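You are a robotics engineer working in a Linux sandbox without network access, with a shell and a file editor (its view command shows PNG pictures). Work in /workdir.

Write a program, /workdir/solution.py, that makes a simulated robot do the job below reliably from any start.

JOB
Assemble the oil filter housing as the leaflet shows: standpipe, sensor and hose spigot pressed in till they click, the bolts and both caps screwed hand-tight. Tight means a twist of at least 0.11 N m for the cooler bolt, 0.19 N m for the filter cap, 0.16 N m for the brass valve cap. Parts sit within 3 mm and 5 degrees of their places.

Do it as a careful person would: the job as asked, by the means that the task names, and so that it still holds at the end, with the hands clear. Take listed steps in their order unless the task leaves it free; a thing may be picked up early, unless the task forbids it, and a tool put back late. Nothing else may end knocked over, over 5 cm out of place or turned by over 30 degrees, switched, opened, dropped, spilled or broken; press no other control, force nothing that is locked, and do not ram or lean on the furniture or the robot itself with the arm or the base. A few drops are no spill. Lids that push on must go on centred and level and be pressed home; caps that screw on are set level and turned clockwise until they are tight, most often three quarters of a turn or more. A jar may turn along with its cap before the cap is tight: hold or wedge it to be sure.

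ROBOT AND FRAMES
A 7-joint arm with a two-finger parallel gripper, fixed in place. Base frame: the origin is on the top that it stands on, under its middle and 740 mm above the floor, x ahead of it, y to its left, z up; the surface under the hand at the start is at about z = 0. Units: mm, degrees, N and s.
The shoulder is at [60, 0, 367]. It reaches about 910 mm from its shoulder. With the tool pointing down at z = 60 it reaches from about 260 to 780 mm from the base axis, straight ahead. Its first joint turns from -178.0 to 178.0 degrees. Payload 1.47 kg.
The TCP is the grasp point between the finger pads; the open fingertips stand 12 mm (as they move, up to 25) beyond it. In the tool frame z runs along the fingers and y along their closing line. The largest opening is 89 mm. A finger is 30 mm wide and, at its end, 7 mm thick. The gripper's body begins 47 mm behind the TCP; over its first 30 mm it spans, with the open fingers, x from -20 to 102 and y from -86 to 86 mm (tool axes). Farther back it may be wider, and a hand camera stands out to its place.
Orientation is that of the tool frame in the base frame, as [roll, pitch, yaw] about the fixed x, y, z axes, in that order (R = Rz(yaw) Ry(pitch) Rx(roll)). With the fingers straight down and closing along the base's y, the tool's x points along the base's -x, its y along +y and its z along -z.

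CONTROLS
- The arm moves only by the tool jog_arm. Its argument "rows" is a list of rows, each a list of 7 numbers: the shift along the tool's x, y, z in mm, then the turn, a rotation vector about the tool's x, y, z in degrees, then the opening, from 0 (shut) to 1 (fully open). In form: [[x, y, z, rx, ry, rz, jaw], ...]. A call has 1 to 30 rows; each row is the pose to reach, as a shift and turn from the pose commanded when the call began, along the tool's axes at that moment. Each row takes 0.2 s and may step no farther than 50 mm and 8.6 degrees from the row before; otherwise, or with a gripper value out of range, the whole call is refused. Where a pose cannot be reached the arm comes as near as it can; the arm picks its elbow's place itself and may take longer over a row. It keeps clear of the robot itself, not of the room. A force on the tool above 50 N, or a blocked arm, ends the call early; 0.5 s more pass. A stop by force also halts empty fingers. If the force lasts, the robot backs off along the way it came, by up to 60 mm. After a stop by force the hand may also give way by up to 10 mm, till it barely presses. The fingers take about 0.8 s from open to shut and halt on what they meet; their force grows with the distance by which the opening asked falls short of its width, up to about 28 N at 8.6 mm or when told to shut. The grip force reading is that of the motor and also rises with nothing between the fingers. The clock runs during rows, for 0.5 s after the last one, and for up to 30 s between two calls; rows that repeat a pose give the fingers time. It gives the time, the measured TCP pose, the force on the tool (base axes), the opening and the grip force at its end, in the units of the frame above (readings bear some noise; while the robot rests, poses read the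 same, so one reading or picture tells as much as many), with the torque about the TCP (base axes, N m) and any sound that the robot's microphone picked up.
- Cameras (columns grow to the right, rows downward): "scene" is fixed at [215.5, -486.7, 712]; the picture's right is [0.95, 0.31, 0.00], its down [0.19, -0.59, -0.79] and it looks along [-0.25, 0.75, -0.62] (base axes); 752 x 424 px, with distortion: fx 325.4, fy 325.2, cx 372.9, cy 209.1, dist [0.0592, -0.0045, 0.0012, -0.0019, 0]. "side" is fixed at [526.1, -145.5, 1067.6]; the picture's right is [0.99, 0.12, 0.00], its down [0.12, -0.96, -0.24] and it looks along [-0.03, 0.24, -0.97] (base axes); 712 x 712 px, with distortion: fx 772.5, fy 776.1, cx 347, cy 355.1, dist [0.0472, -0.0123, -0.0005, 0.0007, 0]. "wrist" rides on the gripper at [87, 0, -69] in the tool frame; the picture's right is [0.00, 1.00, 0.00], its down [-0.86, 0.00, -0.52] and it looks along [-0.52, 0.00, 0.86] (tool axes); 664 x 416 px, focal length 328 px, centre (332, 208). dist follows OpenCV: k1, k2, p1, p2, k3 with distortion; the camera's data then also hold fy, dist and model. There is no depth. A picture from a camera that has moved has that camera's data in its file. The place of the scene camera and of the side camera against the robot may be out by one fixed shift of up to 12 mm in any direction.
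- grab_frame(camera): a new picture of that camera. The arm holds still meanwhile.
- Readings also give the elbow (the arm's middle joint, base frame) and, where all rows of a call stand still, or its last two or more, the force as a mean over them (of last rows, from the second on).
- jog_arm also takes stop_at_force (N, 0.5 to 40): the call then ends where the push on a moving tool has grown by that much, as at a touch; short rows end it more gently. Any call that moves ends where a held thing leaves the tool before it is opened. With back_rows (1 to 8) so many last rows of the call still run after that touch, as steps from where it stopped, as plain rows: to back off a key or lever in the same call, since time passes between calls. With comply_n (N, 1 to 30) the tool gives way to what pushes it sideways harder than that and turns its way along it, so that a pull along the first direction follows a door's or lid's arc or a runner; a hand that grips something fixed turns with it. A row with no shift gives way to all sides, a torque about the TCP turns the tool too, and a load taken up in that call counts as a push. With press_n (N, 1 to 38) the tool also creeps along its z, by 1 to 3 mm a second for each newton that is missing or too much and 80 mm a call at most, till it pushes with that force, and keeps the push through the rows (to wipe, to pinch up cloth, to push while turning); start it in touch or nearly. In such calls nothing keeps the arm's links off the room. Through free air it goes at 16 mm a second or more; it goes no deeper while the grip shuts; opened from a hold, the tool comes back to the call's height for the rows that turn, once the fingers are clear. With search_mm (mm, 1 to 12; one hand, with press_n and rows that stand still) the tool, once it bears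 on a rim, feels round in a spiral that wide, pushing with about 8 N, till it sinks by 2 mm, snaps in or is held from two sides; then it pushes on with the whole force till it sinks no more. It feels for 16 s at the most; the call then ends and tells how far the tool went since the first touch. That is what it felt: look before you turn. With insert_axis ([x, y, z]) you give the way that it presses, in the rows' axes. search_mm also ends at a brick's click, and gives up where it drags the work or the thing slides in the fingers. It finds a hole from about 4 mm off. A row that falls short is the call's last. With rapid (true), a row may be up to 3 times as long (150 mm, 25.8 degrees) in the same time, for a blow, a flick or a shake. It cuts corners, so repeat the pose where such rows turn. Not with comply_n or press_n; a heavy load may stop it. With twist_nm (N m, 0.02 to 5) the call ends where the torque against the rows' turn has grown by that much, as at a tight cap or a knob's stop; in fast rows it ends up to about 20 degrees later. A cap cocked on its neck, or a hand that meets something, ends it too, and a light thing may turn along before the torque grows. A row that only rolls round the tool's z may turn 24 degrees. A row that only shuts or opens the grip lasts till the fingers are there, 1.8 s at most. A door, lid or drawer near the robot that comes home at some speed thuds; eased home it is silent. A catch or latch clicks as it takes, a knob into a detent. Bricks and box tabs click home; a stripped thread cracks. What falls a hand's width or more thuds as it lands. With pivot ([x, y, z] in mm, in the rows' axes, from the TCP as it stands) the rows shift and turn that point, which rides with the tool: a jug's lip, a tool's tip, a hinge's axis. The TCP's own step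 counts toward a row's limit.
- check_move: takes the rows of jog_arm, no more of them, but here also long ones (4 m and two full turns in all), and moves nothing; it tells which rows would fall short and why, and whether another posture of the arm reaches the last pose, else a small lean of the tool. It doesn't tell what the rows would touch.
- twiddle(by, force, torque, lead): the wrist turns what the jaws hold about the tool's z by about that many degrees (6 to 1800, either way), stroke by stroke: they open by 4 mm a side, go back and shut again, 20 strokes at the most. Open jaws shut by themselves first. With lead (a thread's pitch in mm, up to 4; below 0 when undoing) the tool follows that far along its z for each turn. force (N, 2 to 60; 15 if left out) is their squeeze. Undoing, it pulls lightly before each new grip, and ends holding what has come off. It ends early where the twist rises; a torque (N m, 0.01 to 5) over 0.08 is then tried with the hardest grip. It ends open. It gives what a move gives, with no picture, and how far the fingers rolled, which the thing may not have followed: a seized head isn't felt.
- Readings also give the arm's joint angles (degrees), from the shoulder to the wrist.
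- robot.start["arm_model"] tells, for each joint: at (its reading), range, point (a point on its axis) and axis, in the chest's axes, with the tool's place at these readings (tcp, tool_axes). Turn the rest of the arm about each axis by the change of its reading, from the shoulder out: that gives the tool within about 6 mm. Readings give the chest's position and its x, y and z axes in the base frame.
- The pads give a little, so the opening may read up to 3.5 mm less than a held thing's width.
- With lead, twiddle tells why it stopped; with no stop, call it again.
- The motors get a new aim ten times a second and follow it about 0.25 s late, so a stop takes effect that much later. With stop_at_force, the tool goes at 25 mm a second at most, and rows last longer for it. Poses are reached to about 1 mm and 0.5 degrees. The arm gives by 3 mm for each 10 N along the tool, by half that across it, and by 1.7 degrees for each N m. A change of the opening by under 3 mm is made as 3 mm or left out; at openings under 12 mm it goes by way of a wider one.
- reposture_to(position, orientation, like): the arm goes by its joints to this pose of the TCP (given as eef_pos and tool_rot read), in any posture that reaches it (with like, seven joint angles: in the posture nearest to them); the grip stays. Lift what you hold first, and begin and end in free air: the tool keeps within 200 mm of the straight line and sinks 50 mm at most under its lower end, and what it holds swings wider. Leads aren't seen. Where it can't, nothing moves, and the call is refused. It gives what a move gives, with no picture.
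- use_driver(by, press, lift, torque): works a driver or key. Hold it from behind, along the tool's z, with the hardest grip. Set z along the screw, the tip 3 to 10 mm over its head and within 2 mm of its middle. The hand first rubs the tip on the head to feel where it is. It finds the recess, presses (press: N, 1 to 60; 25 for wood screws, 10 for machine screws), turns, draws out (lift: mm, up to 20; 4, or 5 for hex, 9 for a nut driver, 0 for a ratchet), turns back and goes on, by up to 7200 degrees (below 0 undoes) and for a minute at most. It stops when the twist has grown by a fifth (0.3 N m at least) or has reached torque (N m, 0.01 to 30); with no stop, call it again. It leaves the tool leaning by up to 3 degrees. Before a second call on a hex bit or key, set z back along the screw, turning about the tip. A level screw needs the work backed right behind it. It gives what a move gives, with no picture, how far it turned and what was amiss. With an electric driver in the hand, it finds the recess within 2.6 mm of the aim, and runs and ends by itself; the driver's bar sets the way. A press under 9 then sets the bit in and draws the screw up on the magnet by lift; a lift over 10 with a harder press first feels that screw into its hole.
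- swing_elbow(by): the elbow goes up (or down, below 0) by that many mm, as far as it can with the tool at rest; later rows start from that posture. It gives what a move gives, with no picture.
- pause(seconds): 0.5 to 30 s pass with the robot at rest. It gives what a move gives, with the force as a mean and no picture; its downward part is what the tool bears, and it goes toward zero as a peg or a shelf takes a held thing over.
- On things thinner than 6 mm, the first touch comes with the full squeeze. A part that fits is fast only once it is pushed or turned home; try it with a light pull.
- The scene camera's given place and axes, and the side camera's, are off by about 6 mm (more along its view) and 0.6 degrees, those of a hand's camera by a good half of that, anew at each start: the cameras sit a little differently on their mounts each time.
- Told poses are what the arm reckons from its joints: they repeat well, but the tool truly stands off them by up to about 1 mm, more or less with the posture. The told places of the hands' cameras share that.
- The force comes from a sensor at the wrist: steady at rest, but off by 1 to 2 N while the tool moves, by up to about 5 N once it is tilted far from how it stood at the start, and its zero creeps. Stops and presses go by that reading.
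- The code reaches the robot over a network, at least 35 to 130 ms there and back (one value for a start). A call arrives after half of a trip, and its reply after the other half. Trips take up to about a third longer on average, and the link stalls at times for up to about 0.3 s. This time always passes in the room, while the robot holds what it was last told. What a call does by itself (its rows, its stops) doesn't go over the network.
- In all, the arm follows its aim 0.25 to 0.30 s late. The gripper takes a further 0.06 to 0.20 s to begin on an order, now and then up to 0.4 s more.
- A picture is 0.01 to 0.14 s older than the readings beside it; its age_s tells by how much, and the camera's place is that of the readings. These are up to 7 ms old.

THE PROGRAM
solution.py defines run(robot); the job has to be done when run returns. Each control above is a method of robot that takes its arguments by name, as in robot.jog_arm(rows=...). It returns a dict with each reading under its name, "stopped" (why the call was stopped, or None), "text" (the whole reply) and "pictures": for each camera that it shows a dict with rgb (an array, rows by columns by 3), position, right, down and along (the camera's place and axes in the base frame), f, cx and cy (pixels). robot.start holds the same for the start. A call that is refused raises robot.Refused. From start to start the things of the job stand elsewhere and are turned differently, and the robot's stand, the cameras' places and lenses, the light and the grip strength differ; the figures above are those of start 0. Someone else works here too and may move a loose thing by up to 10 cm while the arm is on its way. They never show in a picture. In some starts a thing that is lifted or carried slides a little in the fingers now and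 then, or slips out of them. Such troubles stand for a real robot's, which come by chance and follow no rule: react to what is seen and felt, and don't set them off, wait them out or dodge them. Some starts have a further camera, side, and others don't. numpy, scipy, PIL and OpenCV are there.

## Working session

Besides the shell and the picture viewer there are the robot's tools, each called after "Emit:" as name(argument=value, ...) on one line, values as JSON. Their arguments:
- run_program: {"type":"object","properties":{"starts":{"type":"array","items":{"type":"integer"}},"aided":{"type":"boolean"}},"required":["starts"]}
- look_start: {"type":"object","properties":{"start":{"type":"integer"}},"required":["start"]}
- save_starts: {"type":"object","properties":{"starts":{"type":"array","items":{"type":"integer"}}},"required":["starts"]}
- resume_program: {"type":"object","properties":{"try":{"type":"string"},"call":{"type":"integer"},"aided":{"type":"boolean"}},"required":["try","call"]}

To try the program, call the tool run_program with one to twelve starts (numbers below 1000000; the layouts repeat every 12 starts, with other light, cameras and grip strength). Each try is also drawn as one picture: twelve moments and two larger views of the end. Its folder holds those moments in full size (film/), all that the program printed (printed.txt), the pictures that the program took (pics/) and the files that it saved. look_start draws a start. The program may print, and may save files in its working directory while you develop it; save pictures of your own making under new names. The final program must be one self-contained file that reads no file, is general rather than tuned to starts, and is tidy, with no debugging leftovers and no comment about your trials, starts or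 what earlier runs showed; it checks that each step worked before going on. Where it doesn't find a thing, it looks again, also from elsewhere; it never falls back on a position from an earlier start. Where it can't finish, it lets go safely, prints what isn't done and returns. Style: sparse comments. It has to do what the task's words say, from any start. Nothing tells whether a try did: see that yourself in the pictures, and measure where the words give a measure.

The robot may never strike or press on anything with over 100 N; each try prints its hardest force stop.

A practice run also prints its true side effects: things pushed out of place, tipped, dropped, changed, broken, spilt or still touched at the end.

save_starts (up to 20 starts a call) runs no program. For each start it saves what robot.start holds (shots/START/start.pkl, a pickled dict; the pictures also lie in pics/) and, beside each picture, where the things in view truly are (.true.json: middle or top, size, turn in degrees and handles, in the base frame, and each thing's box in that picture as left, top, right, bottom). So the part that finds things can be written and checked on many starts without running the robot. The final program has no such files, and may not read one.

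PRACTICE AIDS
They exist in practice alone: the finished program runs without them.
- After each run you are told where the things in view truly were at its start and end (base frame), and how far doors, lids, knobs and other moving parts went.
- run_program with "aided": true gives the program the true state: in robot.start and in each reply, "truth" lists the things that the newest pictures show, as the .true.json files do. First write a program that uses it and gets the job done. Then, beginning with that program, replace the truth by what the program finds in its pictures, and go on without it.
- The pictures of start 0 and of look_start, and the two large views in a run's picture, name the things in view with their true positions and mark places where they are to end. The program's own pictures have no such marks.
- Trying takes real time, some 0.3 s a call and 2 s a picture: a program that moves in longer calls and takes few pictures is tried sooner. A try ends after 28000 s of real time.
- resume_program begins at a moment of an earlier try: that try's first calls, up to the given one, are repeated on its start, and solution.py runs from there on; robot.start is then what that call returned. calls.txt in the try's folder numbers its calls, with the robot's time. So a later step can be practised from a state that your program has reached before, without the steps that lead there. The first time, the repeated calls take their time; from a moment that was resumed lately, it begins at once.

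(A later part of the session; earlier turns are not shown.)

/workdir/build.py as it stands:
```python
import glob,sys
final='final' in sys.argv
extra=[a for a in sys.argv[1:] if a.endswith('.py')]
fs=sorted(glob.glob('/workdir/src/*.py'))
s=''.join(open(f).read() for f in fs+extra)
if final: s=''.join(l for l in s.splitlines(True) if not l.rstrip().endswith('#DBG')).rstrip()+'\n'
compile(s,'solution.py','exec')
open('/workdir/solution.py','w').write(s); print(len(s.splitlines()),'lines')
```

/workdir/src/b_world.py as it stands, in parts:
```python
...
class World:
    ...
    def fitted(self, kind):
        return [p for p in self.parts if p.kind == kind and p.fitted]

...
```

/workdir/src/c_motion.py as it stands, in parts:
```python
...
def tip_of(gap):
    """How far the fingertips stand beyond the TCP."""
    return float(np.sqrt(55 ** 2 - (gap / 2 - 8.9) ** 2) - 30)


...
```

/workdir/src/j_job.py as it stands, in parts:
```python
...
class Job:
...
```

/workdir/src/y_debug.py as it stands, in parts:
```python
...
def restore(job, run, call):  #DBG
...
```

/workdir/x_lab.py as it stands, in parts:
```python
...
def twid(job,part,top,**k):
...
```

```bash
cd /workdir && cat src/e_parts.py src/g_find.py
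```

```text
# ---------------------------------------------------------------- finding the parts

# The map in which a part stands out, up to each height along its axis.
LOOKS = {
    "orange seal": [(14, "orange")], "green seal": [(14, "green")], "spring": [(19, "blue")],
    "piston": [(28, "light?")], "brass cap": [(44, "yellow")], "filter": [(72, "dark")], "filter cap": [(80, "dark")],
    "bolt": [(30, "dark?")], "spigot": [(48, "dark?")], "standpipe": [(84, "light")],
    "sensor": [(14.3, "yellow"), (23.8, "light?"), (42, "purple")],
}

# Bands seen across a part: height along the axis, radius, map, and the way along the axis in which it falls.
BANDS = {
    "sensor": [(23.8, 9.1, "purple", -1)],
    "spigot": [(5.6, 7.9, "orange", -1), (8.4, 7.9, "orange", 1)],
}

# The spot by which a part is first noticed: map, radius, height along the axis, least contrast.
SIGNS = {
    "cooler": ("light", 30, 40, 0.12), "filter cap": ("dark", 30, 40, 0.08), "filter": ("yellow", 22, 40, 0.05),
    "standpipe": ("light", 11, 42, 0.1), "brass cap": ("yellow", 13, 22, 0.08), "sensor": ("purple", 9, 33, 0.06),
    "orange seal": ("orange", 10, 10, 0.08), "green seal": ("green", 9, 10, 0.06), "spring": ("blue", 7, 12, 0.06),
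    "spigot": ("dark", 10, 26, 0.07), "piston": ("grey", 7, 20, 0.04), "bolt": ("dark", 7, 19, 0.035),
}

# How far the axis points up when a part lies on its side.
LYING = {"bolt": 0, "sensor": -6, "spigot": -7, "standpipe": -4.5, "filter cap": -3.5, "piston": 0, "spring": 0,
         "brass cap": -2, "filter": 0, "orange seal": 0, "green seal": 0}
USUALLY_LYING = ("bolt", "sensor", "spigot", "standpipe", "filter cap")
FAINT = {"light": 0.014, "dark": 0.014, "blue": 0.08, "grey": 0.015}
BORES = {"orange seal": 7.0, "green seal": 5.0, "filter": 10.7}


def look_at(kind, height):
    return next((look for top, look in LOOKS[kind] if height <= top), LOOKS[kind][-1][1])


@functools.lru_cache(maxsize=None)
def round_outline(kind, rise, distance):
    """The outline of a round part for an eye in its x-z plane, that far and that high from its middle."""
    profile = np.array(PROFILES[kind], float)
    size = np.hypot(profile[-1, 0], 2 * profile[:, 1].max())
    eye = heading(0, rise) * distance + UP * profile[-1, 0] / 2
    spacing, off = np.sqrt(size) / 3.6, eye[0] + 1e-6
    rows = []
    for (s0, r0), (s1, r1) in zip(profile, profile[1:]):
        cosine = (r0 + (r1 - r0) / max(s1 - s0, 1e-6) * (eye[2] - s0)) / off
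        count = int((s1 - s0) / spacing)
        for side in (-1, 1) if count and abs(cosine) < 1 else ():
            out = heading(side * np.degrees(np.arccos(cosine)))
            a, b = out * r0 + UP * s0, out * r1 + UP * s1
            rows += [(a + t * (b - a), unit(b - a), out, (s0 + s1) / 2) for t in (np.arange(count) + 0.5) / count]
    for i, (s, r) in enumerate(profile):
        upper = i == len(profile) - 1 or (i > 0 and profile[i + 1, 1] < r)
        if upper or i == 0 or profile[i - 1, 1] < r:
            way = 1 if upper else -1
            rows += [(out * r + UP * s, np.cross(UP, out), out + way * UP, s - way * 0.1)
                     for out in ring(int(2 * np.pi * r / spacing / 1.3))]
    points, tangents, outward, heights = (np.array(a) for a in zip(*rows))
    sight = unit(points - eye)
    normals = unit(np.cross(tangents, sight))
    normals *= np.sign((normals * outward).sum(1))[:, None]
    ray = (points + normals * 0.7)[:, None] + sight[:, None] * np.linspace(-size, size, 121)[:, None] * 0.7
    inside = np.hypot(ray[..., 0], ray[..., 1]) < np.interp(ray[..., 2], *profile.T, left=-1, right=-1)
    keep = ~inside.any(1) & (np.abs((tangents * sight).sum(1)) < 0.93)
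    outline = Outline(points, tangents, normals, [look_at(kind, s) for s in heights]).only(keep)
    for s, r, look, way in BANDS.get(kind, ()):
        out = np.array([heading(a) for a in np.linspace(-50, 50, 9)])
        if abs(eye[2] - s) < off:
            outline += Outline(out * r + UP * s, np.cross(UP, out), way * UP, look)
    if kind == "filter" and abs(eye[2] - 36) > 36 + off / 3:
        outline += circle(UP * (72 if eye[2] > 36 else 0), BORES[kind], "dark?", 16)
    return outline


def cooler_outline(eye):
    holes = [circle((x, y, FLANGE), 4.6, "dark", 12) for x, y, _ in HOLES["bolt"]]
    (a, b), (c, d) = COOLER_PLATE, COOLER_BLOCK
    outline = join(holes + [rectangle((-a, -b), (a, b), FLANGE, "light"), rectangle((-c, -d), (c, d), COOLER_TOP, "light")])
    return outline.only(~hidden(outline.points, eye, Part("cooler", (0, 0, 0), np.eye(3)).solids()[1:]))


def outline_of(kind):
    def outline_for(view, pos, R):
        eye = (view.eye - pos) @ R
        if kind == "cooler":
            return cooler_outline(eye)
        eye = eye - UP * PROFILES[kind][-1][0] / 2
        o = round_outline(kind, 3 * round(30 - angle(eye, UP) / 3), 1.15 ** round(np.log(norm(eye)) / np.log(1.15)))
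        if kind == "piston" and R[2, 2] > 0.9 and abs(pos[2] - RACK_TOP) < 9:
            # Its polished side mirrors the wood; only the shoulder and the stub stand out.
            o = o.only(o.points[:, 2] > 20.5) + circle(UP * 20, 7, "grey")
            o = Outline(o.points, o.tangents, o.outward, "grey").only((o.points[:, 0] > -5.5) | (o.points[:, 2] > 20.5))
        T = about(UP, yaw_of(eye)).T
        return Outline(o.points @ T, o.tangents @ T, o.outward @ T, o.looks)
    return outline_for


def resting(kind, point, height, R, floor):
    """The part on a floor, with the place at that height along its axis over the point."""
    drop = 0.0
    if kind != "cooler":
        drop = min(s * R[2, 2] - r * np.sqrt(max(0.0, 1 - R[2, 2] ** 2)) for s, r in PROFILES[kind])
    pos = point - R[:, 2] * height
    return Part(kind, (pos[0], pos[1], floor - drop), R)


def attitudes(kind, unusual):
    """The ways in which a part may be turned."""
    if kind == "cooler":
        return [turn(UP * yaw) for yaw in range(0, 180, 6)]
    step = 15 if PROFILES[kind][-1][0] < 45 else 10
    lying = [frame(heading(yaw, LYING[kind]), UP) for yaw in range(0, 360, step)]
    if unusual:
        return lying + [np.eye(3), turn(EX * 180)]
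    return lying if kind in USUALLY_LYING else [np.eye(3)]


def slopes(view, look, scale):
    """The directions in which a map falls, shortened where it falls little."""
    image = blur(view.map(look), 0.8 * scale) - blur(view.map(look), 3.5 * scale)
    x, y = (cv2.Sobel(image, cv2.CV_32F, *order, scale=-scale / 8) for order in ((1, 0), (0, 1)))
    size = np.sqrt(x * x + y * y + FAINT.get(look, 0.03) ** 2)
    return cv2.merge([x / size, y / size])


def agreement(view, outline, pixels, normals, scale):
    """How well the picture falls along each normal at the pixels, from 0 to 1."""
    out = np.zeros(pixels.shape[:-1], np.float32)
    u, v = np.moveaxis(np.clip(pixels.round().astype(int), 0, view.size - 1), -1, 0)
    for look in set(outline.looks):
        i = outline.looks == look
        g = slopes(view, look.rstrip("?"), scale)[v[..., i], u[..., i]]
        along = (g * normals[i]).sum(-1)
        value = along * along / (norm(g) + 1e-6)
        out[..., i] = np.where(along > 0, value, value * 0.75 * look.endswith("?"))
    return out


def search(view, part, reach, solids):
    """The part shifted to where its outline best matches the picture, with that match as its score."""
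    full = outline_of(part.kind)(view, part.pos, part.R)
    outline = visible(view, full, part.pos, part.R, solids)
    if len(outline) < max(8, 0.4 * len(full)):
        return part
    scale = 1 if part.length < 60 and part.radius < 20 else 2
    step = max(1.3 * scale * norm(part.pos - view.eye) / view.focal[0], reach / 12)
    shifts = level_grid((-reach, -reach), (reach + step / 2, reach + step / 2), step, 0).reshape(-1, 3)
    pixels, normals = outline.seen(view, part.pos, part.R)
    moves = view.project(part.middle + shifts) - view.project(part.middle)
    score = agreement(view, outline, pixels + moves[:, None], normals, scale).sum(1) / (len(outline) * 0.75 + len(full) * 0.25)
    found = part.moved(part.pos + shifts[score.argmax()], part.R)
    found.score = float(score.max())
    return found


def rating(view, part, solids):
    """How well a picture bears a part out, and the share of its outline that the picture shows."""
    full = outline_of(part.kind)(view, part.pos, part.R)
    outline = visible(view, full, part.pos, part.R, solids)
    if len(outline) < 8:
        return 0.0, 0.0
    pixels, normals = outline.seen(view, part.pos, part.R)
    near = pixels + np.array([-1.0, 0.0, 1.0])[:, None, None] * normals
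    return float(agreement(view, outline, near, normals, 1).max(0).mean()), len(outline) / len(full)


def refine(views, part, solids, lift=1.0, pitch=0.1, widths=(4, 2.5, 1.5, 1.2)):
    """Fit a part's pose to pictures; lift and pitch tell how far its height and slope may be off."""
    middle = part.middle
    level = np.cross(UP, part.axis)
    level = unit(level) if norm(level) > 0.3 else EX
    upright = abs(part.axis[2]) > 0.95

    def pose_of(x):
        R = turn(UP * x[3]) @ turn(level * x[4] + np.cross(UP, level) * x[5]) @ part.R
        return middle + x[:3] - R[:, 2] * part.length / 2, R

    x = fit_outline(views, outline_of(part.kind), pose_of, (4, 4, 0.02 if upright else lift, 8, pitch, pitch if upright else 0.01), widths, solids)
    found = part.moved(*pose_of(x))
    rated = np.array([rating(v, found, solids) for v in views])
    found.score = float(rated[:, 0] @ rated[:, 1] / max(rated[:, 1].sum(), 0.7))
    return found


def notice(view, kind, world, centre, reach, floors, most):
    """The strongest spots of a part's look within reach of a point, as points on their floors."""
    look, radius, _, least = SIGNS[kind]
    height = {"cooler": 40, "filter": 40, "filter cap": 32}.get(kind, 10)
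    solids, found = world.solids(), []
    for floor in floors:
        middle, span = {RACK_TOP: (world.rack.at([81, 78, 0]), 160), DECK: (world.housing.origin, 190)}.get(floor, (centre, reach))
        grid = level_grid(middle - span - 40, middle + span + 40, radius / 3, floor + height)
        image, seen = view.flatten(view.map(look), grid)
        image = blur(image, 2.4)
        xx, yy, xy = (cv2.Sobel(image, cv2.CV_32F, *order) * 2.9 for order in ((2, 0), (0, 2), (1, 1)))
        strength = np.sqrt(np.maximum(0, xx * yy - xy * xy)) * np.where(xx < 0, 1.0, 0.6 * (kind == "bolt")) * seen
        peak = (strength >= cv2.dilate(strength, np.ones((7, 7)))) & (strength > least)
        points, strength = grid[peak], strength[peak]
        keep = (norm((points - centre)[:, :2]) < reach) & (norm(points - view.eye) < 500)
        points, strength = points[keep], strength[keep]
        if not len(points):
            continue
        keep = (clearance(points, 0.0, solids) > min(radius * 0.4, height - 9)) & ~hidden(points + UP * 4, view.eye, solids)
        for point, value in zip(points[keep], strength[keep]):
            under = world.floor(point)
            if under == floor or (under, floor) == (LEDGE, 0):
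                found.append((value, np.array([point[0], point[1], under])))
    return [point for _, point in sorted(found, key=lambda f: -f[0])[:most]]


def candidates(view, kind, world, centre, reach, unusual=False):
    """The likeliest poses of a kind of part in one picture, best first."""
    _, radius, height, _ = SIGNS[kind]
    solids, out = world.solids(), []
    floors = (0, RACK_TOP, DECK) if unusual else (0, RACK_TOP) if kind in RACK_SEATS else (0,)
    for point in notice(view, kind, world, centre, reach, floors, 14 if kind == "bolt" else 5):
        near = [s for s in solids if s.distance(point + UP * 10) < 130]
        span = {"standpipe": 38, "spigot": 14, "cooler": 50, "filter cap": 26, "filter": 26}.get(kind, 10)
        tried = []
        for R in attitudes(kind, unusual):
            floor = point[2] - 5 * (point[2] == RACK_TOP and kind in ("piston", "spring") and R[2, 2] > 0.9)
            tried.append(search(view, resting(kind, point, height, R, floor), span, ()))
        best = max(tried, key=lambda p: p.score)
        if best.score > 0.3:
            out.append(refine([view], best, near, widths=(3, 2, 1.5)))
    return sorted(out, key=lambda p: -p.score)


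# ---------------------------------------------------------------- looking for things

NEEDED = {"cooler": 1, "filter cap": 1, "filter": 1, "standpipe": 1, "brass cap": 1, "sensor": 1, "orange seal": 2,
          "green seal": 2, "spring": 1, "spigot": 1, "piston": 1, "bolt": 4}


class Scout:
    """Keeps the world's picture of the bench up to date."""

    def __init__(self, arm, world):
        self.arm, self.world = arm, world

    def look(self, *arguments, **options):
        return self.arm.look(*arguments, **options)

    def find_station(self):
        """Find the rack, the housing and the leaflet, and calibrate the hand camera."""
        arm, world = self.arm, self.world
        views = []
        for rack in self.rack_guesses():
            world.rack, world.housing = rack, Place(rack.at([-160, 85, 0]), rack.yaw)
            try:
                views = [self.look(world.housing.at([60, 0, 30]), 420, upper=120)]
            except Failed:
                continue
            score, housing = spot_housing(views[0], world.housing)
            if score > 0.7:
                break
        else:
            raise Failed("the housing was not found")
        quality, pos, R = register(views[0], housing_outline(), housing, 8, (0, -2, 2), [])
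        world.housing = housing = Place(pos[:2], yaw_of(R[:, 0]))
        views.append(self.look(housing.at([-60, 115, 10]), 430, (30, 15, 45), upper=120,
                               prefer=lambda axes: 2 * (1 - abs(axes[:, 0] @ housing.R[:, 0]))))
        world.leaflet = find_leaflet(views, housing, world.housing_solids() + STAND)
        close = []
        for slants in ((0, 15, 30), (35, 25, 15), (35, 25, 15), (35, 25, 15), (10, 25, 0)):
            close.append(self.look(housing.at([-15, -20, DECK]), 225, slants, avoid=close,
                                   prefer=lambda axes: sum(2 * max(0, axes[:, 0] @ v.axes[:, 0]) ** 2 for v in close)))
        arm.mount, world.housing = calibrate(close, housing, world.housing_solids()[-1:])
        views += close + [self.look(world.rack.at([81, 78, RACK_TOP]), 270)]
        for view in views:
            view.remount(arm.mount)
        quality, world.rack = fit_rack(views, world.rack, world.housing_solids() + STAND, 40)
        say("station", world.housing.origin, world.housing.yaw, "rack", round(quality, 2))  #DBG
        return views

    def rack_guesses(self):
        """Where the rack may be: first by the fixed cameras, then by a look round with the hand."""
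        pictures = self.arm.robot.start["pictures"]
        for camera in sorted(pictures):
            score, place = spot_rack(self.arm.make_view(pictures[camera], camera))
            if score > 0.7:
                yield place
        for bearing in (0, 45, 90, -45, -90):
            self.world.rack = self.world.housing = None
            try:
                views = [self.look(heading(bearing) * 520, 620, (15, 30), upper=120), self.arm.view("scene")]
            except Failed:
                continue
            for view in views:
                score, place = spot_rack(view)
                if score > 0.6:
                    yield place

    def missing(self, kinds):
        return [k for k in kinds if sum(p.kind == k for p in self.world.parts) < NEEDED[k]]

    def weigh(self, part, views):
        """Fit a part to the nearest of the pictures that should show it."""
        solids = [s for s in self.world.solids() if s.distance(part.middle) < 250]
        views = sorted(views, key=lambda v: norm(v.eye - part.middle))
        views = [v for v in views if norm(v.eye - part.middle) < 480 and v.shows(v.project(part.middle), -20)
                 and rating(v, part, solids)[1] > 0.55][:5]
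        lying = part.lying
        spread = max([angle(a.eye - part.middle, b.eye - part.middle) for a in views for b in views] + [0])
        found = refine(views, part, solids, 2.5 if spread > 25 else 0.7, 9 if lying and spread > 25 else 0.1) if views else part
        found.views = views
        found.score *= self.plausible(found)
        return found

    def plausible(self, part):
        """Whether a part could lie there: in nothing else and on something."""
        balls = part.balls()
        fixed = self.world.solids(cup=False)
        room = clearance(balls[:, :3] @ part.R.T + part.pos, balls[:, 3], fixed)
        return (-7.0 if part.kind in ("piston", "spring") else -3.5) < room.min() < 4.5

    def examine(self, part, views=(), count=2):
        """Look at a part from near, from across its axis if it lies, and fit it again."""
        across = np.cross(UP, part.axis)
        views = list(views)
        for _ in range(count):
            near = [v for v in views if norm(v.eye - part.middle) < 300]
            view = self.look(part.middle, 205, (25, 10, 38), avoid=near, upper=part.radius + 3,
                             prefer=lambda axes: 2.5 * (abs(across @ across) * 0.42 - abs(axes[:, 2] @ across)))
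            views.append(view)
        return views

    def survey(self, kinds, views, centre=None, reach=640, unusual=False):
        """Look over the bench until all parts of these kinds are known. Tells whether they are."""
        world = self.world
        cells, worth = self.cells(centre, reach)
        centre = world.housing.origin if centre is None else centre
        views, done, leads, doubtful = list(views), 0, [], []
        for _ in range(45):
            for view in views[done:]:
                worth *= np.where(self.covered(view, cells), 0.12, 1.0)
                for kind in self.missing(kinds):
                    leads += self.at_seats(view, kind) + candidates(view, kind, world, centre, reach, unusual)
                    leads = self.sift(leads, views, kind)
            done = len(views)
            leads = [p for p in leads if p.kind in self.missing(kinds) and self.plausible(p)
                     and all(p.kind != d.kind or norm(p.middle - d.middle) > 10 for d in doubtful)]
            if not self.missing(kinds):
                return True
            best = max(leads, key=lambda p: p.score, default=None)
            density = np.exp(-(norm(cells[:, None] - cells) / 110) ** 2) @ worth * np.sqrt(worth)
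            if best is not None and best.score > min(0.72, 0.5 + density.max() / 25):
                leads.remove(best)
                try:
                    close = self.examine(best)
                except Failed:
                    close = []
                views += close
                found = self.weigh(best, close or views)
                say("examined", found.kind, round(best.score, 2), round(found.score, 2), found.middle)  #DBG
                (world.parts if found.score > 0.72 else doubtful).append(found)
            elif density.max() > 0.12:
                target = cells[density.argmax()]
                worth[norm(cells - target) < 40] *= 0.3
                try:
                    views.append(self.look(target, min(330, 200 + reach / 2), upper=3))
                except Failed:
                    worth[norm(cells - target) < 70] = 0
            else:
                break
        for part in sorted(doubtful, key=lambda p: -p.score):
            if part.score > 0.58 and self.missing([part.kind]) and self.plausible(part):
                world.parts.append(part)
        return not self.missing(kinds)

    def at_seats(self, view, kind):
        seats = [Part(kind, self.world.rack.at(seat), np.eye(3)) for seat in RACK_SEATS.get(kind, ())]
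        solids = self.world.solids()
        return [refine([view], p, solids) for p in seats if norm(view.eye - p.pos) < 400 and view.shows(view.project(p.pos))]

    def sift(self, leads, views, kind):
        """Weigh the new leads of a kind against all pictures, and take the sure ones as found."""
        keep = [p for p in leads if p.kind != kind]
        for part in sorted((p for p in leads if p.kind == kind), key=lambda p: -p.score):
            if part.score < 0.5 or any(p.kind == kind and norm(p.middle - part.middle) < 4 and p.axis @ part.axis > 0.9 for p in keep):
                continue
            if not part.views:
                part = self.weigh(part, views)
            if part.score > (0.8 if len(part.views) > 1 else 0.88) and self.missing([kind]):
                say("found", kind, round(part.score, 2), len(part.views), part.middle)  #DBG
                self.world.parts.append(part)
            elif part.score > 0.5:
                keep.append(part)
        return keep

    def cells(self, centre, reach):
        """Points where a part could lie, and how much each is worth a look."""
        world = self.world
        if centre is None:
            local = level_grid((-570, -360), (541, 361), 30, 0).reshape(-1, 3)
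            cells, spread = world.housing.at(local), norm(local / (470, 290, 1))
        else:
            cells = level_grid(centre - reach, centre + reach + 1, 25, 0).reshape(-1, 3)
            spread = norm((cells - centre)[:, :2]) / reach * 1.25
        cells[:, 2] = [world.floor(c) + 10 for c in cells]
        keep = (clearance(cells, 0.0, world.solids()) > 4) & (spread < 1.35) & (norm(cells - SHOULDER) < 1050)
        if world.leaflet is not None:
            x, y, _ = world.leaflet.local(cells).T
            keep &= (y < 0) | (np.abs(x) > LEAFLET[0] / 2)
        return cells[keep], np.exp(-spread[keep] ** 4)

    def covered(self, view, cells):
        around = cells[:, None] + ring(4) * 14
        seen = view.shows(view.project(around), 12).all(1) & (norm(cells - view.eye) < 430)
        if seen.any():
            solids = self.world.solids()
            inside = clearance(around[seen], 0.0, solids) < 2
            seen[seen] = (~hidden(around[seen], view.eye, solids) | inside).all(1)
        return seen
```

```bash
cd /workdir && cat src/h_plan.py src/j_job.py src/y_debug.py x_lab.py x_e1.py
```

```text
# ---------------------------------------------------------------- choosing grips

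# The stretch of each part's axis that may be gripped, and its width there.
GRIPPED = {
    "orange seal": (0, 14, 21), "green seal": (0, 14, 17), "cooler": (14, 47, 57), "bolt": (20, 30, 14),
    "sensor": (24, 42, 17.6), "spigot": (17, 48, 18), "standpipe": (15, 75, 20.2), "piston": (0, 20, 14),
    "spring": (0, 19, 13), "brass cap": (11, 44, 26), "filter": (0, 72, 47), "filter cap": (15, 63, 58.5),
}
PAD = (15.5, 40.0)


class Seat:
    """Where a part goes: its foot at rest, the height to pass over, and the rim that the fingers stay above."""

    def __init__(self, kind, pos, R, mouth, rim, least):
        self.part, self.mouth, self.rim, self.least = Part(kind, pos, R), mouth, rim, least
        self.round = kind != "cooler"


class Grip:
    """A way to hold a part: its pose in the tool's frame, and how wide the fingers stand."""

    def __init__(self, held, width, cost=0.0):
        self.held, self.width, self.cost = held, width, cost

    def tool_poses(self, part, spins):
        R = part.R @ about(UP, np.asarray(spins, float)) @ self.held.R.T
        return part.pos - R @ self.held.pos, R

    def reach_down(self):
        """The lowest height along the part's axis to which the fingertips reach."""
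        corners = np.array([(x, 0, tip_of(self.width)) for x in (-PAD[0], PAD[0])])
        return float(((corners - self.held.pos) @ self.held.axis).min())


def grips(part, floor, lowest, leans, lengthwise=False, most=7):
    """Grips across a part's axis whose fingertips stay above the floor and above that height on the part."""
    low, high, width = GRIPPED[part.kind]
    width = 2 * COOLER_BLOCK[0] if lengthwise else width
    tip, out = tip_of(width), []
    heights = np.linspace(low, high, int(high - low) + 1)
    wider = [] if part.kind == "cooler" else [
        (s, b) for (s0, r0), (s1, r1) in zip(PROFILES[part.kind], PROFILES[part.kind][1:]) if min(r0, r1) > width / 2 + 1
        for s in np.linspace(s0, s1, 4) for b in np.linspace(-1, 1, 9) * np.sqrt(min(r0, r1) ** 2 - width ** 2 / 4)]
    wider = np.array(wider or [(1e3, 0)])
    for lean in leans:
        R = turn(EY * (180 - lean))
        along, across = R[[0, 2], 2], R[[0, 2], 0]
        s, b = (a.ravel() for a in np.meshgrid(np.arange(low - 14, high + 16, 1.5 if high - low < 35 else 3),
                                               np.arange(-30, 30.1, 1 if width < 30 else 3)))
        foot = (0, tip) - s[:, None] * along - b[:, None] * across

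        def inside(points, margin):
            x, z = np.moveaxis(foot[:, None] + points[:, :1] * along + points[:, 1:] * across, -1, 0)
            return (np.abs(x) < PAD[0] + margin) & (z < tip + margin) & (z > tip - PAD[1] - margin)

        touch = inside(np.column_stack([heights, 0 * heights]), -1.5)
        length = touch.sum(1)
        centre = touch @ heights / np.maximum(length, 1)
        edge = np.array([PAD[0], -PAD[0]])
        corner_s, corner_b = s[:, None] + edge * along[0], b[:, None] + edge * across[0]
        side = np.sign(across[1] + 1e-9) * np.sqrt(max(0.0, 1 - part.axis[2] ** 2))
        over = (part.pos[2] + corner_s * part.axis[2] - corner_b * side).min(1) - floor
        x, z = (foot + centre[:, None] * along).T
        cost = (2.5 * np.maximum(0, 1 - length / min(18, high - low)) + 4 * np.maximum(0, 1 - (tip - z) / min(12, width / 2))
                + np.abs(x) / 40 + np.abs(centre - part.length / 2) / 60 + np.maximum(0, 2.2 - over) * 0.4
                + np.maximum(0, lowest[1] - corner_s.min(1)) * 0.12)
        good = (length >= 7) & (over > 1.0) & (corner_s.min(1) > lowest[0]) & ~inside(wider, 1.3).any(1)
        taken = []
        for i in np.flatnonzero(good)[np.argsort(cost[good])]:
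            if all(norm(foot[i] - foot[j]) > max(3.5, (high - low) / 7) for j in taken):
                grip = Grip(Part(part.kind, (foot[i, 0], 0, foot[i, 1]), R @ turn(UP * 90 * lengthwise)), width, cost[i] + lengthwise)
                if min((s.distance(BODY_BALLS[:, :3]) - BODY_BALLS[:, 3]).min() for s in grip.held.solids()) > 3:
                    out.append(grip)
                taken.append(i)
                if len(taken) == most:
                    break
    return out


def pose_costs(p, R, solids):
    """What it costs the arm to reach each pose; infinite where it cannot."""
    out = np.full(len(p), np.inf)
    for i in range(0, len(p), 200):
        q, cost = postures(p[i:i + 200], R[i:i + 200], 12.0)
        rows, best = np.arange(len(q))[:, None], np.argsort(cost, 1)[:, :10:2]
        q, cost = q[rows, best], cost[rows, best]
        some = np.isfinite(cost)
        if some.any():
            room = arm_clearance(q[some], solids)
            cost[some] += np.where(room > 3, (30 - room) / 15, np.inf)
        out[i:i + 200] = cost.min(1)
    return out


def tightness(room, least):
    return np.where(room > least, 1.5 / (np.maximum(room, least) + 0.3), np.inf)


def opening_costs(p, R, width, solids, own=()):
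    """How tight it is for the open hand at each pose, and the opening to come in with."""
    cost, openings = np.full(len(p), np.inf), np.zeros(len(p))
    for extra, penalty in ((16, 0.0), (8, 0.8)) + ((24, 0.2),) * bool(own):
        opening = min(OPEN, width + extra)
        tried = tightness(hand_clearance(p, R, hand_balls(opening), solids), 0.7) + penalty
        if own:
            balls = finger_balls(opening)
            points = balls[:, :3] @ np.swapaxes(R, 1, 2) + p[:, None]
            tried += tightness(np.min([s.distance(points) - balls[:, 3] for s in own], (0, 2)), 1.2)
        openings, cost = np.where(tried < cost, opening, openings), np.minimum(tried, cost)
    return cost, openings


class Move:
    """A straight way in: the tool's orientation, its points from high to deep, and the posture at the first."""

    def __init__(self, grip, R, points, q, opening=None, cost=0.0):
        self.grip, self.R, self.points, self.q, self.opening, self.cost = grip, R, points, q, opening, cost


class Planner:
    def __init__(self, arm, world):
        self.arm, self.world = arm, world

    def way_in(self, p, R, hand, solids, rise=0.0, straight=0.0):
        """Points from over the clutter down to a pose, and the posture to begin in, or None."""
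        lowest = p[2] + (hand[:, :3] @ R[2] - hand[:, 3]).min()
        height = max(HEADROOM + 8 - lowest, rise + 12, 45)
        inward = unit((SHOULDER - p) * (1, 1, 0))
        ways = [UP, unit(UP - R[:, 2]), UP + inward * 0.5, UP - inward * 0.5, unit(UP * 0.4 - R[:, 2])]
        here = hand_clearance(p, R, hand, solids)
        for way in ways:
            turning = p + UP * straight
            points = np.array([turning + way * (height - straight) / max(way[2], 0.55), turning, p])
            points = np.vstack([points[0], (points[0] + turning) / 2, points[1:]])
            dense = np.vstack([np.linspace(a, b, 8) for a, b in zip(points, points[1:])])
            room = hand_clearance(dense, R[None], hand, solids)
            if room.min() < min(here - 0.3, 2.5) or room[0] < 5:
                continue
            found = line_posture(points, R, solids, self.arm.q)
            if found is not None:
                return points, found[0][0]
        return None

    def depth(self, grip, seat):
        """How far short of its seat a part has to be let go for the fingers to stay above the rim."""
        return max(0.0, seat.rim + 1.2 - seat.part.pos[2] - grip.reach_down())

    def placings(self, grip, seat, solids, spins):
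        p, R = grip.tool_poses(seat.part, spins)
        p = p + UP * self.depth(grip, seat)
        room = np.minimum(*(hand_clearance(p, R, hand_balls(gap), solids) for gap in (grip.width, min(OPEN, grip.width + 8))))
        return p, R, tightness(room, 0.6)

    def place(self, grip, seat, without=()):
        """The way to bring a part held in that grip to its seat, or None."""
        solids = self.world.solids(without)
        p, R, cost = self.placings(grip, seat, solids, np.arange(0, 360, 7.5 if seat.round else 180))
        some = np.isfinite(cost)
        cost[some] += pose_costs(p[some], R[some], solids)
        for i in np.argsort(cost)[:min(10, np.isfinite(cost).sum())]:
            rise = seat.mouth - seat.part.pos[2] - self.depth(grip, seat)
            lowest = (p[i] + R[i] @ grip.held.pos)[2]
            way = self.way_in(p[i], R[i], hand_balls(min(OPEN, grip.width + 8)), solids,
                              max(rise, HEADROOM - lowest), rise + 8)
            if way is not None:
                return Move(grip, R[i], *way)
        return None

    def pick(self, part, seat, skip=0):
        """The way to take a part so that it can then be brought to its seat, or None."""
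        solids, lying = self.world.solids([part]), part.lying
        if lying:
            part.R = frame(part.axis, UP)
        floor = self.world.floor(part.pos + part.axis * np.mean(GRIPPED[part.kind][:2]))
        free = seat.rim + 1.2 - seat.part.pos[2]
        leans = (48, 55, 62, 69, 76, 83, 90, 98) if lying else (0, 12, -12, 24, -24, 35, -35, 45, -45, 58)
        spins = (0, 12, -12, 180, 192, 168) if lying else np.arange(0, 360, 15 if seat.round else 180)
        choice = grips(part, floor, (free - seat.least, free), leans)
        if not seat.round:
            choice += grips(part, floor, (free - seat.least, free), leans, True)
        options, arm_costs = [], {}

        def arm_cost(key, p, R, cost):
            known = arm_costs.setdefault(key, np.full(len(p), np.nan))
            some = np.isfinite(cost) & np.isnan(known)
            known[some] = pose_costs(p[some], R[some], solids)
            return np.where(np.isfinite(cost), cost + known, np.inf)

        for grip in choice:
            lean = 90 - round(angle(grip.held.axis, EX)) if grip.held.axis[2] < 0.01 else 98
            key = (lean, grip.width) if seat.round else grip
            p, R = grip.tool_poses(part, spins)
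            cost, openings = opening_costs(p, R, grip.width, solids)
            cost = arm_cost(("pick", key), p, R, cost + np.abs(R[:, 2, 1]) * 4)
            if np.isfinite(cost).any():
                there = arm_cost(("place", key), *self.placings(grip, seat, solids, np.arange(0, 360, 15 if seat.round else 180)))
                cost += there.min() + grip.cost + (0 if lying else abs(lean) / 30)
                options += [(cost[i], grip, p[i], R[i], openings[i]) for i in np.argsort(cost)[:3] if np.isfinite(cost[i])]
        placeable = {}
        for cost, grip, p, R, opening in sorted(options, key=lambda o: o[0])[:40]:
            way = self.way_in(p, R, hand_balls(opening, grip.held), solids, 0, 8) if placeable.get(grip, True) else None
            if way is not None and grip not in placeable:
                placeable[grip] = self.place(grip, seat, [part])
            if way is not None and placeable[grip] and (skip := skip - 1) < 0:
                return Move(grip, R, *way, opening, cost)
        return None

    def snatches(self, part):
        """Ways to take a part merely to move it: across its axis or by its ends, best first."""
        solids = self.world.solids([part])
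        low, high, width = GRIPPED[part.kind]
        level = unit(part.axis * (1, 1, 0)) if part.lying else part.R[:, 0]
        ways = [(np.cross(UP, level), part.pos + part.axis * s, width, 0.0) for s in np.linspace(low + 3, high - 3, 3)]
        if not part.lying:
            ways = [(heading(yaw_of(level) + a), c, w, k) for _, c, w, k in ways for a in (range(0, 180, 30) if part.kind != "cooler" else (90,))]
        elif part.length < OPEN - 4:
            ways.append((level, part.middle, part.length + 1.5, 0.6))
        options = []
        for closing, centre, width, penalty in ways:
            poses = []
            for side, tilt, roll, skew in itertools.product((1, -1), (0, 15, -15, 28, -28, 40, -40), (0, 12, -12, 24, -24), (0, 14, -14)):
                R = turn(UP * skew) @ frame(-UP, np.cross(UP, closing) * side) @ turn(EY * tilt) @ turn(EX * roll)
                for x, depth in itertools.product((0, 7, -7, 12, -12), np.array([2.5, 4.5, 7, 11]) * max(1, min(width, 2 * part.radius) / 24)):
                    poses.append((centre - R @ (x, 0, tip_of(width) - depth), R, penalty + abs(tilt) / 50 + abs(roll) / 15
                                  + abs(skew) / 10 + (abs(x) / 12) ** 2 + 5 / depth))
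            p, R, cost = (np.array(a) for a in zip(*poses))
            corners = np.array([(x, y, tip_of(width)) for x in (-15, 15) for y in (-width / 2 - 9, width / 2 + 9)])
            keep = np.flatnonzero((R[:, 2] @ corners.T).min(1) + p[:, 2] > self.world.floor(centre) * (not part.lying) + 0.7)
            keep = keep[np.argsort(cost[keep])]
            for some in np.array_split(keep, max(1, len(keep) // 400)):
                tight, openings = opening_costs(p[some], R[some], width, solids, part.solids())
                total = cost[some] + tight
                free = np.isfinite(total)
                total[free] += pose_costs(p[some][free], R[some][free], solids)
                options += [(c, width, p[i], R[i], o) for c, i, o in zip(total, some, openings) if np.isfinite(c)]
                if np.isfinite(total).sum() > 25:
                    break
        for cost, width, p, R, opening in sorted(options, key=lambda o: o[0])[:60]:
            grip = Grip(Part(part.kind, R.T @ (part.pos - p), R.T @ part.R), width)
            way = self.way_in(p, R, hand_balls(opening, grip.held), solids, 0, 8)
            if way is not None:
                yield Move(grip, R, *way, opening, cost)

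    def free_spots(self, part):
        """Clear places on the bench within easy reach, best first."""
        world = self.world
        spots = world.housing.at(level_grid((-330, -235), (401, 150), 24, 12).reshape(-1, 3))
        room = np.min([s.distance(spots) for s in world.solids([part])], 0) - part.length / 2
        cost = (((norm((spots - SHOULDER)[:, :2]) - 430) / 170) ** 2 + 70 / np.maximum(room, 1)
                + norm(spots - world.housing.origin) / 500)
        taken = []
        for i in np.argsort(cost)[:(room > 35).sum()]:
            if room[i] > 35 and all(norm(spots[i] - t) > 90 for t in taken):
                taken.append(spots[i])
        return [spot * (1, 1, 0) for spot in taken[:4]]

    def lay_down(self, part, move, seats):
        """The way to put a part down where it can be taken well for one of the seats, or None."""
        solids, best = self.world.solids([part]), (np.inf, None)
        balls = part.balls()
        sink = ((balls[:, :3] @ part.R[2]) - balls[:, 3]).min() + part.pos[2]
        for spot in self.free_spots(part):
            for yaw in range(0, 360, 40):
                T = turn(UP * yaw)
                laid = part.moved(spot + T @ (part.pos - part.middle * (1, 1, 0)) - UP * sink, T @ part.R)
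                R = T @ move.R
                p = laid.pos - R @ move.grip.held.pos + UP
                hand = hand_balls(min(OPEN, move.grip.width + 16))
                p[2] += max(0.0, 1.2 - (p[2] + (hand[:, :3] @ R[2] - hand[:, 3]).min()))
                way = self.way_in(p, R, hand_balls(min(OPEN, move.grip.width + 16), move.grip.held), solids, 0, 8)
                if way is None:
                    continue
                if part.lying:
                    laid = resting(part.kind, laid.middle, part.length / 2, frame(heading(yaw_of(laid.axis), LYING[part.kind]), UP), 0)
                planner = Planner(self.arm, self.world.instead(part, laid))
                cost = min((m.cost for m in (planner.pick(laid, seat) for seat in seats) if m), default=99.0)
                if cost < best[0]:
                    best = (cost, Move(move.grip, R, *way, None, cost))
            if best[0] < 7:
                break
        return best[1]


# ---------------------------------------------------------------- the job

def seats_of(world, kind):
    h = world.housing
    if kind in ("orange seal", "green seal"):
        rows = [(x, y, DECK - 6, DECK, DECK, 2) for x, y, _ in HOLES[kind]]
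    elif kind == "bolt":
        rows = [(x, y, DECK + FLANGE - 18.8, DECK + FLANGE, DECK + FLANGE, 9) for x, y, _ in HOLES[kind]]
    elif kind in ("sensor", "spigot"):
        rows = [(x, y, DECK - 14, DECK, DECK, 4) for x, y, _ in HOLES[kind]]
    else:
        rows = [{"cooler": (0, 0, DECK, DECK + 6, DECK + FLANGE, 0), "standpipe": (*BORE, DECK - 10, RIM, RIM, 2),
                 "piston": (*BOSS, DECK - 14, BOSS_TOP, BOSS_TOP, 16), "spring": (*BOSS, DECK + 6, BOSS_TOP + 6, BOSS_TOP + 5, 3),
                 "brass cap": (*BOSS, DECK, 70, BOSS_TOP, 0), "filter": (*BORE, DECK + 4, 120, RIM, 0),
                 "filter cap": (*BORE, RIM - 10.5, 122, RIM, 0)}[kind]]
    return [Seat(kind, h.at((x, y, z)), h.R, mouth, rim, least) for x, y, z, mouth, rim, least in rows]


class Job:
    def __init__(self, robot):
        self.world = World()
        self.arm = Arm(robot, self.world)
        self.scout = Scout(self.arm, self.world)
        self.planner = Planner(self.arm, self.world)

    def refit(self, part, view):
        """Fit a part to a new picture too. Returns None if it is not where it was."""
        solids = [s for s in self.world.solids([part]) if s.distance(part.middle) < 250]
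        alone = refine([view], search(view, part, 5, solids), solids, 0.3)
        say("refit", part.kind, round(alone.score, 2), alone.middle - part.middle, round(angle(alone.axis, part.axis), 1))  #DBG
        if alone.score < 0.55:
            return False
        if norm(alone.middle - part.middle) > 3 or angle(alone.axis, part.axis) > 9:
            part.views = []
        part.views = sorted(part.views + [view], key=lambda v: norm(v.eye - part.middle))[:4]
        several = len(part.views) > 1
        lying = part.lying
        found = refine(part.views, alone, solids, 1.5 if several and lying else 0.2, 6 if several and lying else 0.1, (2.5, 1.5, 1.2))
        part.pos, part.R, part.score = found.pos, found.R, found.score
        say("   ->", part.middle, "rise", round(90 - angle(part.axis, UP), 1), round(part.score, 2), len(part.views))  #DBG
        return True

    def take(self, part, seat, move=None):
        arm, world = self.arm, self.world
        if part.lying:
            self.refit(part, self.scout.examine(part, part.views, 1)[-1])
        move = self.planner.pick(part, seat)
        if move is None:
            raise Failed(f"there is no way to take the {part.kind}")
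        arm.set_gap(max(move.opening, min(OPEN, move.grip.width + 40)))
        arm.go(move.q)
        arm.slide(move.points[0], move.R)
        before = part.moved(part.pos, part.R)
        self.refit(part, arm.view())
        T = swing(before.axis, part.axis) if seat.round else part.R @ before.R.T
        R, points = T @ move.R, move.points + (part.middle + T @ (move.points[-1] - before.middle) - move.points[-1])
        arm.opening = move.opening
        arm.slide(points[1], R)
        arm.slide(points[2], R)
        stop = arm.slide(points[3], step=3, rest=1, stop_at_force=5)
        say("down", stop, arm.p - points[3], arm.force)  #DBG
        p, R = arm.p, arm.R
        arm.set_gap(move.grip.width - 3 if part.kind == 'spring' else 0)
        say("shut", arm.gap, arm.reply["finger_force"], arm.force, arm.p - p)  #DBG
        pos, axis = R.T @ (part.pos - p), R.T @ part.axis
        held = Part(part.kind, pos, swing(axis, axis * (1, 0, 1)) @ R.T @ part.R)
        held.pos = (pos + axis * part.length / 2) * (1, 0, 1) - held.axis * part.length / 2
        world.parts.remove(part)
        arm.load = held
        arm.slide(points[2], step=6)
        arm.slide(points[0])
        say("lifted", arm.gap, arm.force)  #DBG
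        return Grip(held, arm.gap)

    def check_hold(self, view):
        arm, held = self.arm, self.arm.load

        def pose_of(x):
            R = arm.R @ turn(EY * x[3]) @ held.R
            return arm.p + arm.R @ (held.middle + x[:3]) - R[:, 2] * held.length / 2, R

        x = fit_outline([view], outline_of(held.kind), pose_of, (1.5, 0.4, 1.5, 4), (4, 2.5, 1.5, 1.2))
        say("in hand", x, rating(view, held.moved(*pose_of(x)), []))  #DBG
        return x

    def bring(self, grip, seat):
        arm, world = self.arm, self.world
        move = self.planner.place(grip, seat)
        if move is None:
            raise Failed("no way to seat")
        arm.go(move.q)
        arm.slide(move.points[0], move.R)
        arm.slide(move.points[1])
        arm.slide(move.points[2], move.R, rest=1)
        view = arm.view()
        self.check_hold(view)
        carried = grip.held.moved(arm.p + arm.R @ grip.held.pos, arm.R @ grip.held.R)
        outline = housing_outline()
        h = world.housing
        solids = world.solids() + carried.solids()
        x = fit_outline([view], lambda *_: outline, level_pose(h.origin, h.R), (1, 1, 1, 0.2), (3, 2, 1.2), solids)
        say("housing shift", x, support(view, outline, h.origin + x[:3], h.R, solids))  #DBG
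        return move, x[:3]
import pickle, time  #DBG
np.set_printoptions(precision=2, suppress=True, linewidth=170)  #DBG
KEPT = []  #DBG
TRACE = open("trace.txt", "w")  #DBG
COUNT = [0]  #DBG
def trace(arm, name, arguments):  #DBG
    r = arm.reply; COUNT[0] += 1  #DBG
    a = {k: v for k, v in arguments.items() if k not in ("rows", "position", "orientation", "like")}  #DBG
    extra = [l for l in r["text"].split("\n") if not l.startswith(("t:", "eef_pos", "tool_rot", "contact_force", "moment", "finger_", "joint", "elbow", "chest", "stop", "truth"))]  #DBG
    dev = f"dev {np.abs(arm.q - arguments['like']).max():.0f}" if "like" in arguments else (np.array(arguments["rows"][-1]), len(arguments["rows"])) if "rows" in arguments else ""  #DBG
    if "like" in arguments and np.abs(arm.q - arguments["like"]).max() > 9: print("   DEVIATED", COUNT[0], "from", getattr(arm, "last_q", None), "like", np.array(arguments["like"]), "got", arm.q, file=TRACE)  #DBG
    arm.last_q = arm.q  #DBG
    with open("state.pkl", "ab") as f: pickle.dump(dict(call=COUNT[0], mount=arm.mount, opening=arm.opening, load=arm.load and (arm.load.kind, arm.load.pos, arm.load.R), places=[w and (w.origin, w.yaw) for w in (arm.world.housing, arm.world.rack, arm.world.leaflet)], parts=[(w.kind, w.pos, w.R, w.fitted) for w in arm.world.parts]), f)  #DBG
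    print(COUNT[0], r["t"], name[:7], dev, a, "p", arm.p, "F", arm.force, "M", r["moment"], "gap", arm.gap, r["finger_force"], (r["stopped"] or "")[:110], " | ".join(extra), file=TRACE, flush=True)  #DBG
def keep_view(arm, view, picture, camera):  #DBG
    COUNT[0] += 1  #DBG
    view.number = len(KEPT); KEPT.append(COUNT[0])  #DBG
    print(COUNT[0], "picture", view.number, camera, file=TRACE, flush=True)  #DBG
    with open("views.pkl", "ab") as f:  #DBG
        pickle.dump(dict(call=COUNT[0], camera=camera, picture={**picture, "rgb": cv2.imencode(".png", picture["rgb"])[1]}, p=arm.p, R=arm.R, gap=arm.gap, q=arm.q, mount=arm.mount, load=arm.load and (arm.load.kind, arm.load.pos, arm.load.R), places=[w and (w.origin, w.yaw) for w in (arm.world.housing, arm.world.rack, arm.world.leaflet)], parts=[(w.kind, w.pos, w.R, w.fitted) for w in arm.world.parts], truth=arm.reply.get("truth")), f)  #DBG
def say(*words):  #DBG
    print(f"[{COUNT[0]}]", *words); print("##", *words, file=TRACE, flush=True)  #DBG
def restore(job, run, call):  #DBG
    import glob  #DBG
    folder = glob.glob(f"/workdir/runs/{run}*")[0]; d = None  #DBG
    for name in ("views.pkl", "state.pkl"):  #DBG
        try:  #DBG
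            with open(f"{folder}/{name}", "rb") as f:  #DBG
                while True:  #DBG
                    e = pickle.load(f)  #DBG
                    if e["call"] <= call + 1 and (d is None or e["call"] >= d["call"]): d = e  #DBG
        except (EOFError, FileNotFoundError): pass  #DBG
    w, arm = job.world, job.arm; COUNT[0] = call  #DBG
    w.housing, w.rack, w.leaflet = [p and Place(*p) for p in d["places"]]; arm.mount = d["mount"]  #DBG
    for k, p, R, fitted in d["parts"]: w.parts.append(Part(k, p, R)); w.parts[-1].fitted = fitted  #DBG
    arm.load = d["load"] and Part(*d["load"]); arm.opening = d.get("opening", arm.gap)  #DBG
NAMES={'cooler bolt':'bolt','white standpipe':'standpipe','oil pressure sensor':'sensor','filter cap':'filter cap','oil filter':'filter','new oil cooler':'cooler','large orange seal':'orange seal','small green seal':'green seal','valve piston':'piston','valve spring':'spring','brass valve cap':'brass cap','hose spigot':'spigot'}
def tell(job,kind):
    h=job.world.housing
    r=job.arm.robot.grab_frame(camera='side'); COUNT[0]+=1
    say('TRUTH',[(h.local(t['centre']).round(1).tolist(),t.get('tilt'),t.get('yaw'),t.get('foot_top_z')) for t in r.get('truth',[]) if NAMES.get(t['name'])==kind and norm(h.local(t['centre'])[:2]-(-50,-20))<140])
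def extra(arm):
    return ' | '.join(l for l in arm.reply['text'].split('\n') if not l.startswith(("t:", "eef_pos", "tool_rot", "contact_force", "moment", "finger_", "joint", "elbow", "chest","mean","stop","truth")))[:300]
def ramp(job,z_of,most,n=30,step=1.):
    arm=job.arm; p=arm.aim[0]; out=[]
    for i in range(n):
        p=p-UP*step; stop=arm.slide(p,rest=2)
        out.append(f'{z_of():.1f}:{arm.force[2]:.0f}/{norm(arm.force[:2]):.0f}'+(' STOP' if stop else '')+(' '+extra(arm) if extra(arm) else ''))
        if arm.force[2]>most or stop or 'snap' in extra(arm): break
    say('ramp',' '.join(out))
def probe(job,kind,seats=None,force=6,more=0):
    arm,world=job.arm,job.world
    seats=[s for s in seats_of(world,kind) if all(norm((p.pos-s.part.pos)[:2])>5 for p in world.fitted(kind))]
    part,seat=next((p,s) for s in seats for p in world.loose(kind) if job.planner.pick(p,s))
    grip=job.take(part,seat)
    say('grip lean',round(angle(grip.held.axis,-UP)),'held',grip.held.pos)
    move,shift=job.bring(grip,seat)
    shift[2]=0
    arm.slide(move.points[2]+shift-UP*4,move.R)
    say('stop',(arm.slide(move.points[3]+shift-UP*more,step=2,rest=2,stop_at_force=force) or '')[:60],extra(arm))
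    say('insert',kind,'foot',world.housing.local(arm.p+arm.R@grip.held.pos),'F',arm.force,'gap',arm.gap)
    arm.aim=(arm.p,arm.R)
    arm.set_gap(min(OPEN,max(grip.width,GRIPPED[kind][2])+8)); arm.load=None
    arm.slide(move.points[2],step=8); arm.slide(move.points[0])
    p=seat.part.moved(seat.part.pos,seat.part.R); p.fitted=True; world.parts.append(p)
    arm.view(); tell(job,kind)
    return p
def above(job,part,gap,p,yaws=range(0,360,15)):
    arm,world=job.arm,job.world
    best=None; solids=world.solids([part])
    for yaw in yaws:
        R=frame(-UP,heading(yaw))
        if hand_clearance(p,R,hand_balls(gap),solids)<.2: continue
        f=line_posture(np.array([p+UP*60,p]),R,solids,arm.q)
        if f and (best is None or f[1]<best[0]): best=(f[1],R,f[0][0])
    arm.set_gap(gap); arm.go(best[2]); return best[1]
def press(job,part,force,over=8):
    arm=job.arm
    p=part.pos+UP*(part.length+tip_of(0))
    R=above(job,part,0,p); arm.slide(p+UP*over,R); arm.slide(p-UP*5,step=2,stop_at_force=3)
    ramp(job,lambda:arm.p[2]-tip_of(0),force,22)
    arm.slide(p+UP*60); tell(job,part.kind)
def twid(job,part,top,**k):
    arm=job.arm
    R=above(job,part,k.pop('gap'),np.array([*part.pos[:2],top]))
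    arm.view()
    stop=arm.slide(np.array([*part.pos[:2],top+8]),R); stop=arm.slide(np.array([*part.pos[:2],top]),R,step=2,stop_at_force=5)
    for i in range(k.pop('n',2)):
        arm.call('twiddle',**k); say('twiddle',stop,arm.p,arm.gap,arm.reply['stopped'],extra(arm)); tell(job,part.kind)
    arm.aim=(arm.p,arm.R); arm.opening=arm.gap
    arm.slide(arm.p+UP*60)
def run(robot):
    job=Job(robot); world=job.world; restore(job,'021',552); arm=job.arm
    p=world.fitted('brass cap')[0]; p.pos[2]=50; world.fitted('standpipe')[0].pos[2]=34
    twid(job,p,68+tip_of(26),gap=38,by=360,lead=1.5,force=15,torque=0.22,n=5)
    p=probe(job,'filter',force=4,more=4); press(job,p,20,8)
    p=probe(job,'filter cap',force=4,more=4)
```

```bash
cd /workdir && cat > x_e1.py <<'EOF'
def run(robot):
    job=Job(robot); world=job.world; restore(job,'022',632); arm=job.arm
    p=world.fitted('filter cap')[0]; p.pos[2]=73
    twid(job,p,143+tip_of(32),gap=46,by=200,lead=2.5,force=15,torque=0.26,n=8)
EOF
python3 build.py x_lab.py x_e1.py; tail -3 runs/022*/calls.txt | cut -c1-200; ls runs | tail -5
```

```text
2066 lines
630 1059.7 s jog_arm
631 1059.8 s grab_frame
632 1059.9 s grab_frame
018_start17
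019_start17
020_start17
021_start17
022_start17
```

Emit:
resume_program(try="022_start17", call=632, aided=true)

```text
start 17: the program ran to its end; ended at 1198 s after 24 calls; force stops 0; side effects: none; picture: runs/023_start17/film.png
truly, at the start (base frame, mm): large orange seal middle [517.0, 197.0, 33.0], turned 0.0 degrees; small green seal middle [625.0, 197.0, 33.0], turned 0.0 degrees; small green seal middle [679.0, 197.0, 33.0], turned 0.0 degrees; large orange seal middle [571.0, 197.0, 33.0], turned 0.0 degrees; new oil cooler middle [-43.0, 356.0, 24.0], turned 145.0 degrees; oil filter middle [361.0, 421.0, 36.0], turned -143.0 degrees; valve piston middle [517.0, 301.0, 35.0], turned 0.0 degrees; valve spring middle [679.0, 301.0, 31.0], turned 0.0 degrees; cooler bolt middle [512.0, 134.0, 7.0], turned 81.0 degrees; cooler bolt middle [291.0, 129.0, 9.0], turned 172.0 degrees; cooler bolt middle [473.0, 415.0, 9.0], turned 97.0 degrees; cooler bolt middle [551.0, 426.0, 9.0], turned -143.0 degrees; white standpipe middle [498.0, 88.0, 13.0], turned -171.0 degrees; filter cap middle [223.0, 378.0, 31.0], turned 144.0 degrees; brass valve cap middle [625.0, 353.0, 48.0], turned 0.0 degrees; oil pressure sensor middle [716.0, 148.0, 11.0], turned 83.0 degrees
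truly, at the end (base frame, mm): small green seal middle [626.0, 198.0, 33.0], turned 0.0 degrees; new oil cooler middle [355.0, 285.0, 68.0], turned 180.0 degrees; cooler bolt middle [421.0, 313.0, 51.0], turned -105.0 degrees; cooler bolt middle [291.0, 129.0, 9.0], turned 172.0 degrees; cooler bolt middle [473.0, 415.0, 9.0], turned 97.0 degrees; cooler bolt middle [551.0, 426.0, 9.0], turned -143.0 degrees; filter cap middle [210.0, 285.0, 104.0], turned -6.0 degrees; brass valve cap middle [266.0, 217.0, 66.0], turned 127.0 degrees; oil pressure sensor middle [716.0, 148.0, 11.0], turned 83.0 degrees; hose spigot middle [398.0, 217.0, 56.0], turned -36.0 degrees; oil housing leaflet middle [208.0, 605.0, 133.0], turned 1.0 degrees; housing parts holder middle [598.0, 275.0, 13.0], turned 0.0 degrees
[640] twiddle None [210.7 284.9 166.3] 50.8 None fingers rolled: 200.0 | strokes: 2
[641] TRUTH [([-145.0, 0.2, 111.0], 0, 152.0, [71.0, 151.0])]
[642] twiddle None [210.2 285.2 164.5] 50.8 None fingers rolled: 200.0 | strokes: 3
[643] TRUTH [([-145.0, 0.2, 110.0], 0, -48.0, [70.0, 150.0])]
[644] twiddle None [210.4 285.3 163. ] 50.8 None fingers rolled: 200.0 | strokes: 3
[645] TRUTH [([-145.0, 0.2, 108.0], 0, 112.0, [68.0, 148.0])]
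[646] twiddle None [210.3 285.4 161.4] 50.8 None fingers rolled: 200.0 | strokes: 2
[647] TRUTH [([-145.0, 0.2, 106.0], 0, -89.0, [66.0, 146.0])]
[648] twiddle None [210.3 285.  159.8] 50.8 None fingers rolled: 200.0 | strokes: 2
[649] TRUTH [([-145.0, 0.2, 105.0], 0, 71.0, [65.0, 145.0])]
[650] twiddle None [210.4 285.5 159.3] 50.4 the twist at the wrist rose to the torque asked for fingers rolled: 64.0 | strokes: 3
[651] TRUTH [([-145.0, 0.2, 104.0], 0, -5.0, [64.0, 144.0])]
[652] twiddle None [210.5 285.5 159.3] 48.4 the twist at the wrist rose to the torque asked for fingers rolled: 0.0 | strokes: 2
[653] TRUTH [([-145.0, 0.2, 104.0], 0, -6.0, [64.0, 144.0])]
[654] twiddle None [211.2 285.7 159.1] 48.0 the twist at the wrist rose to the torque asked for fingers rolled: 1.0 | strokes: 2
[655] TRUTH [([-145.0, 0.2, 104.0], 0, -6.0, [64.0, 144.0])]
```

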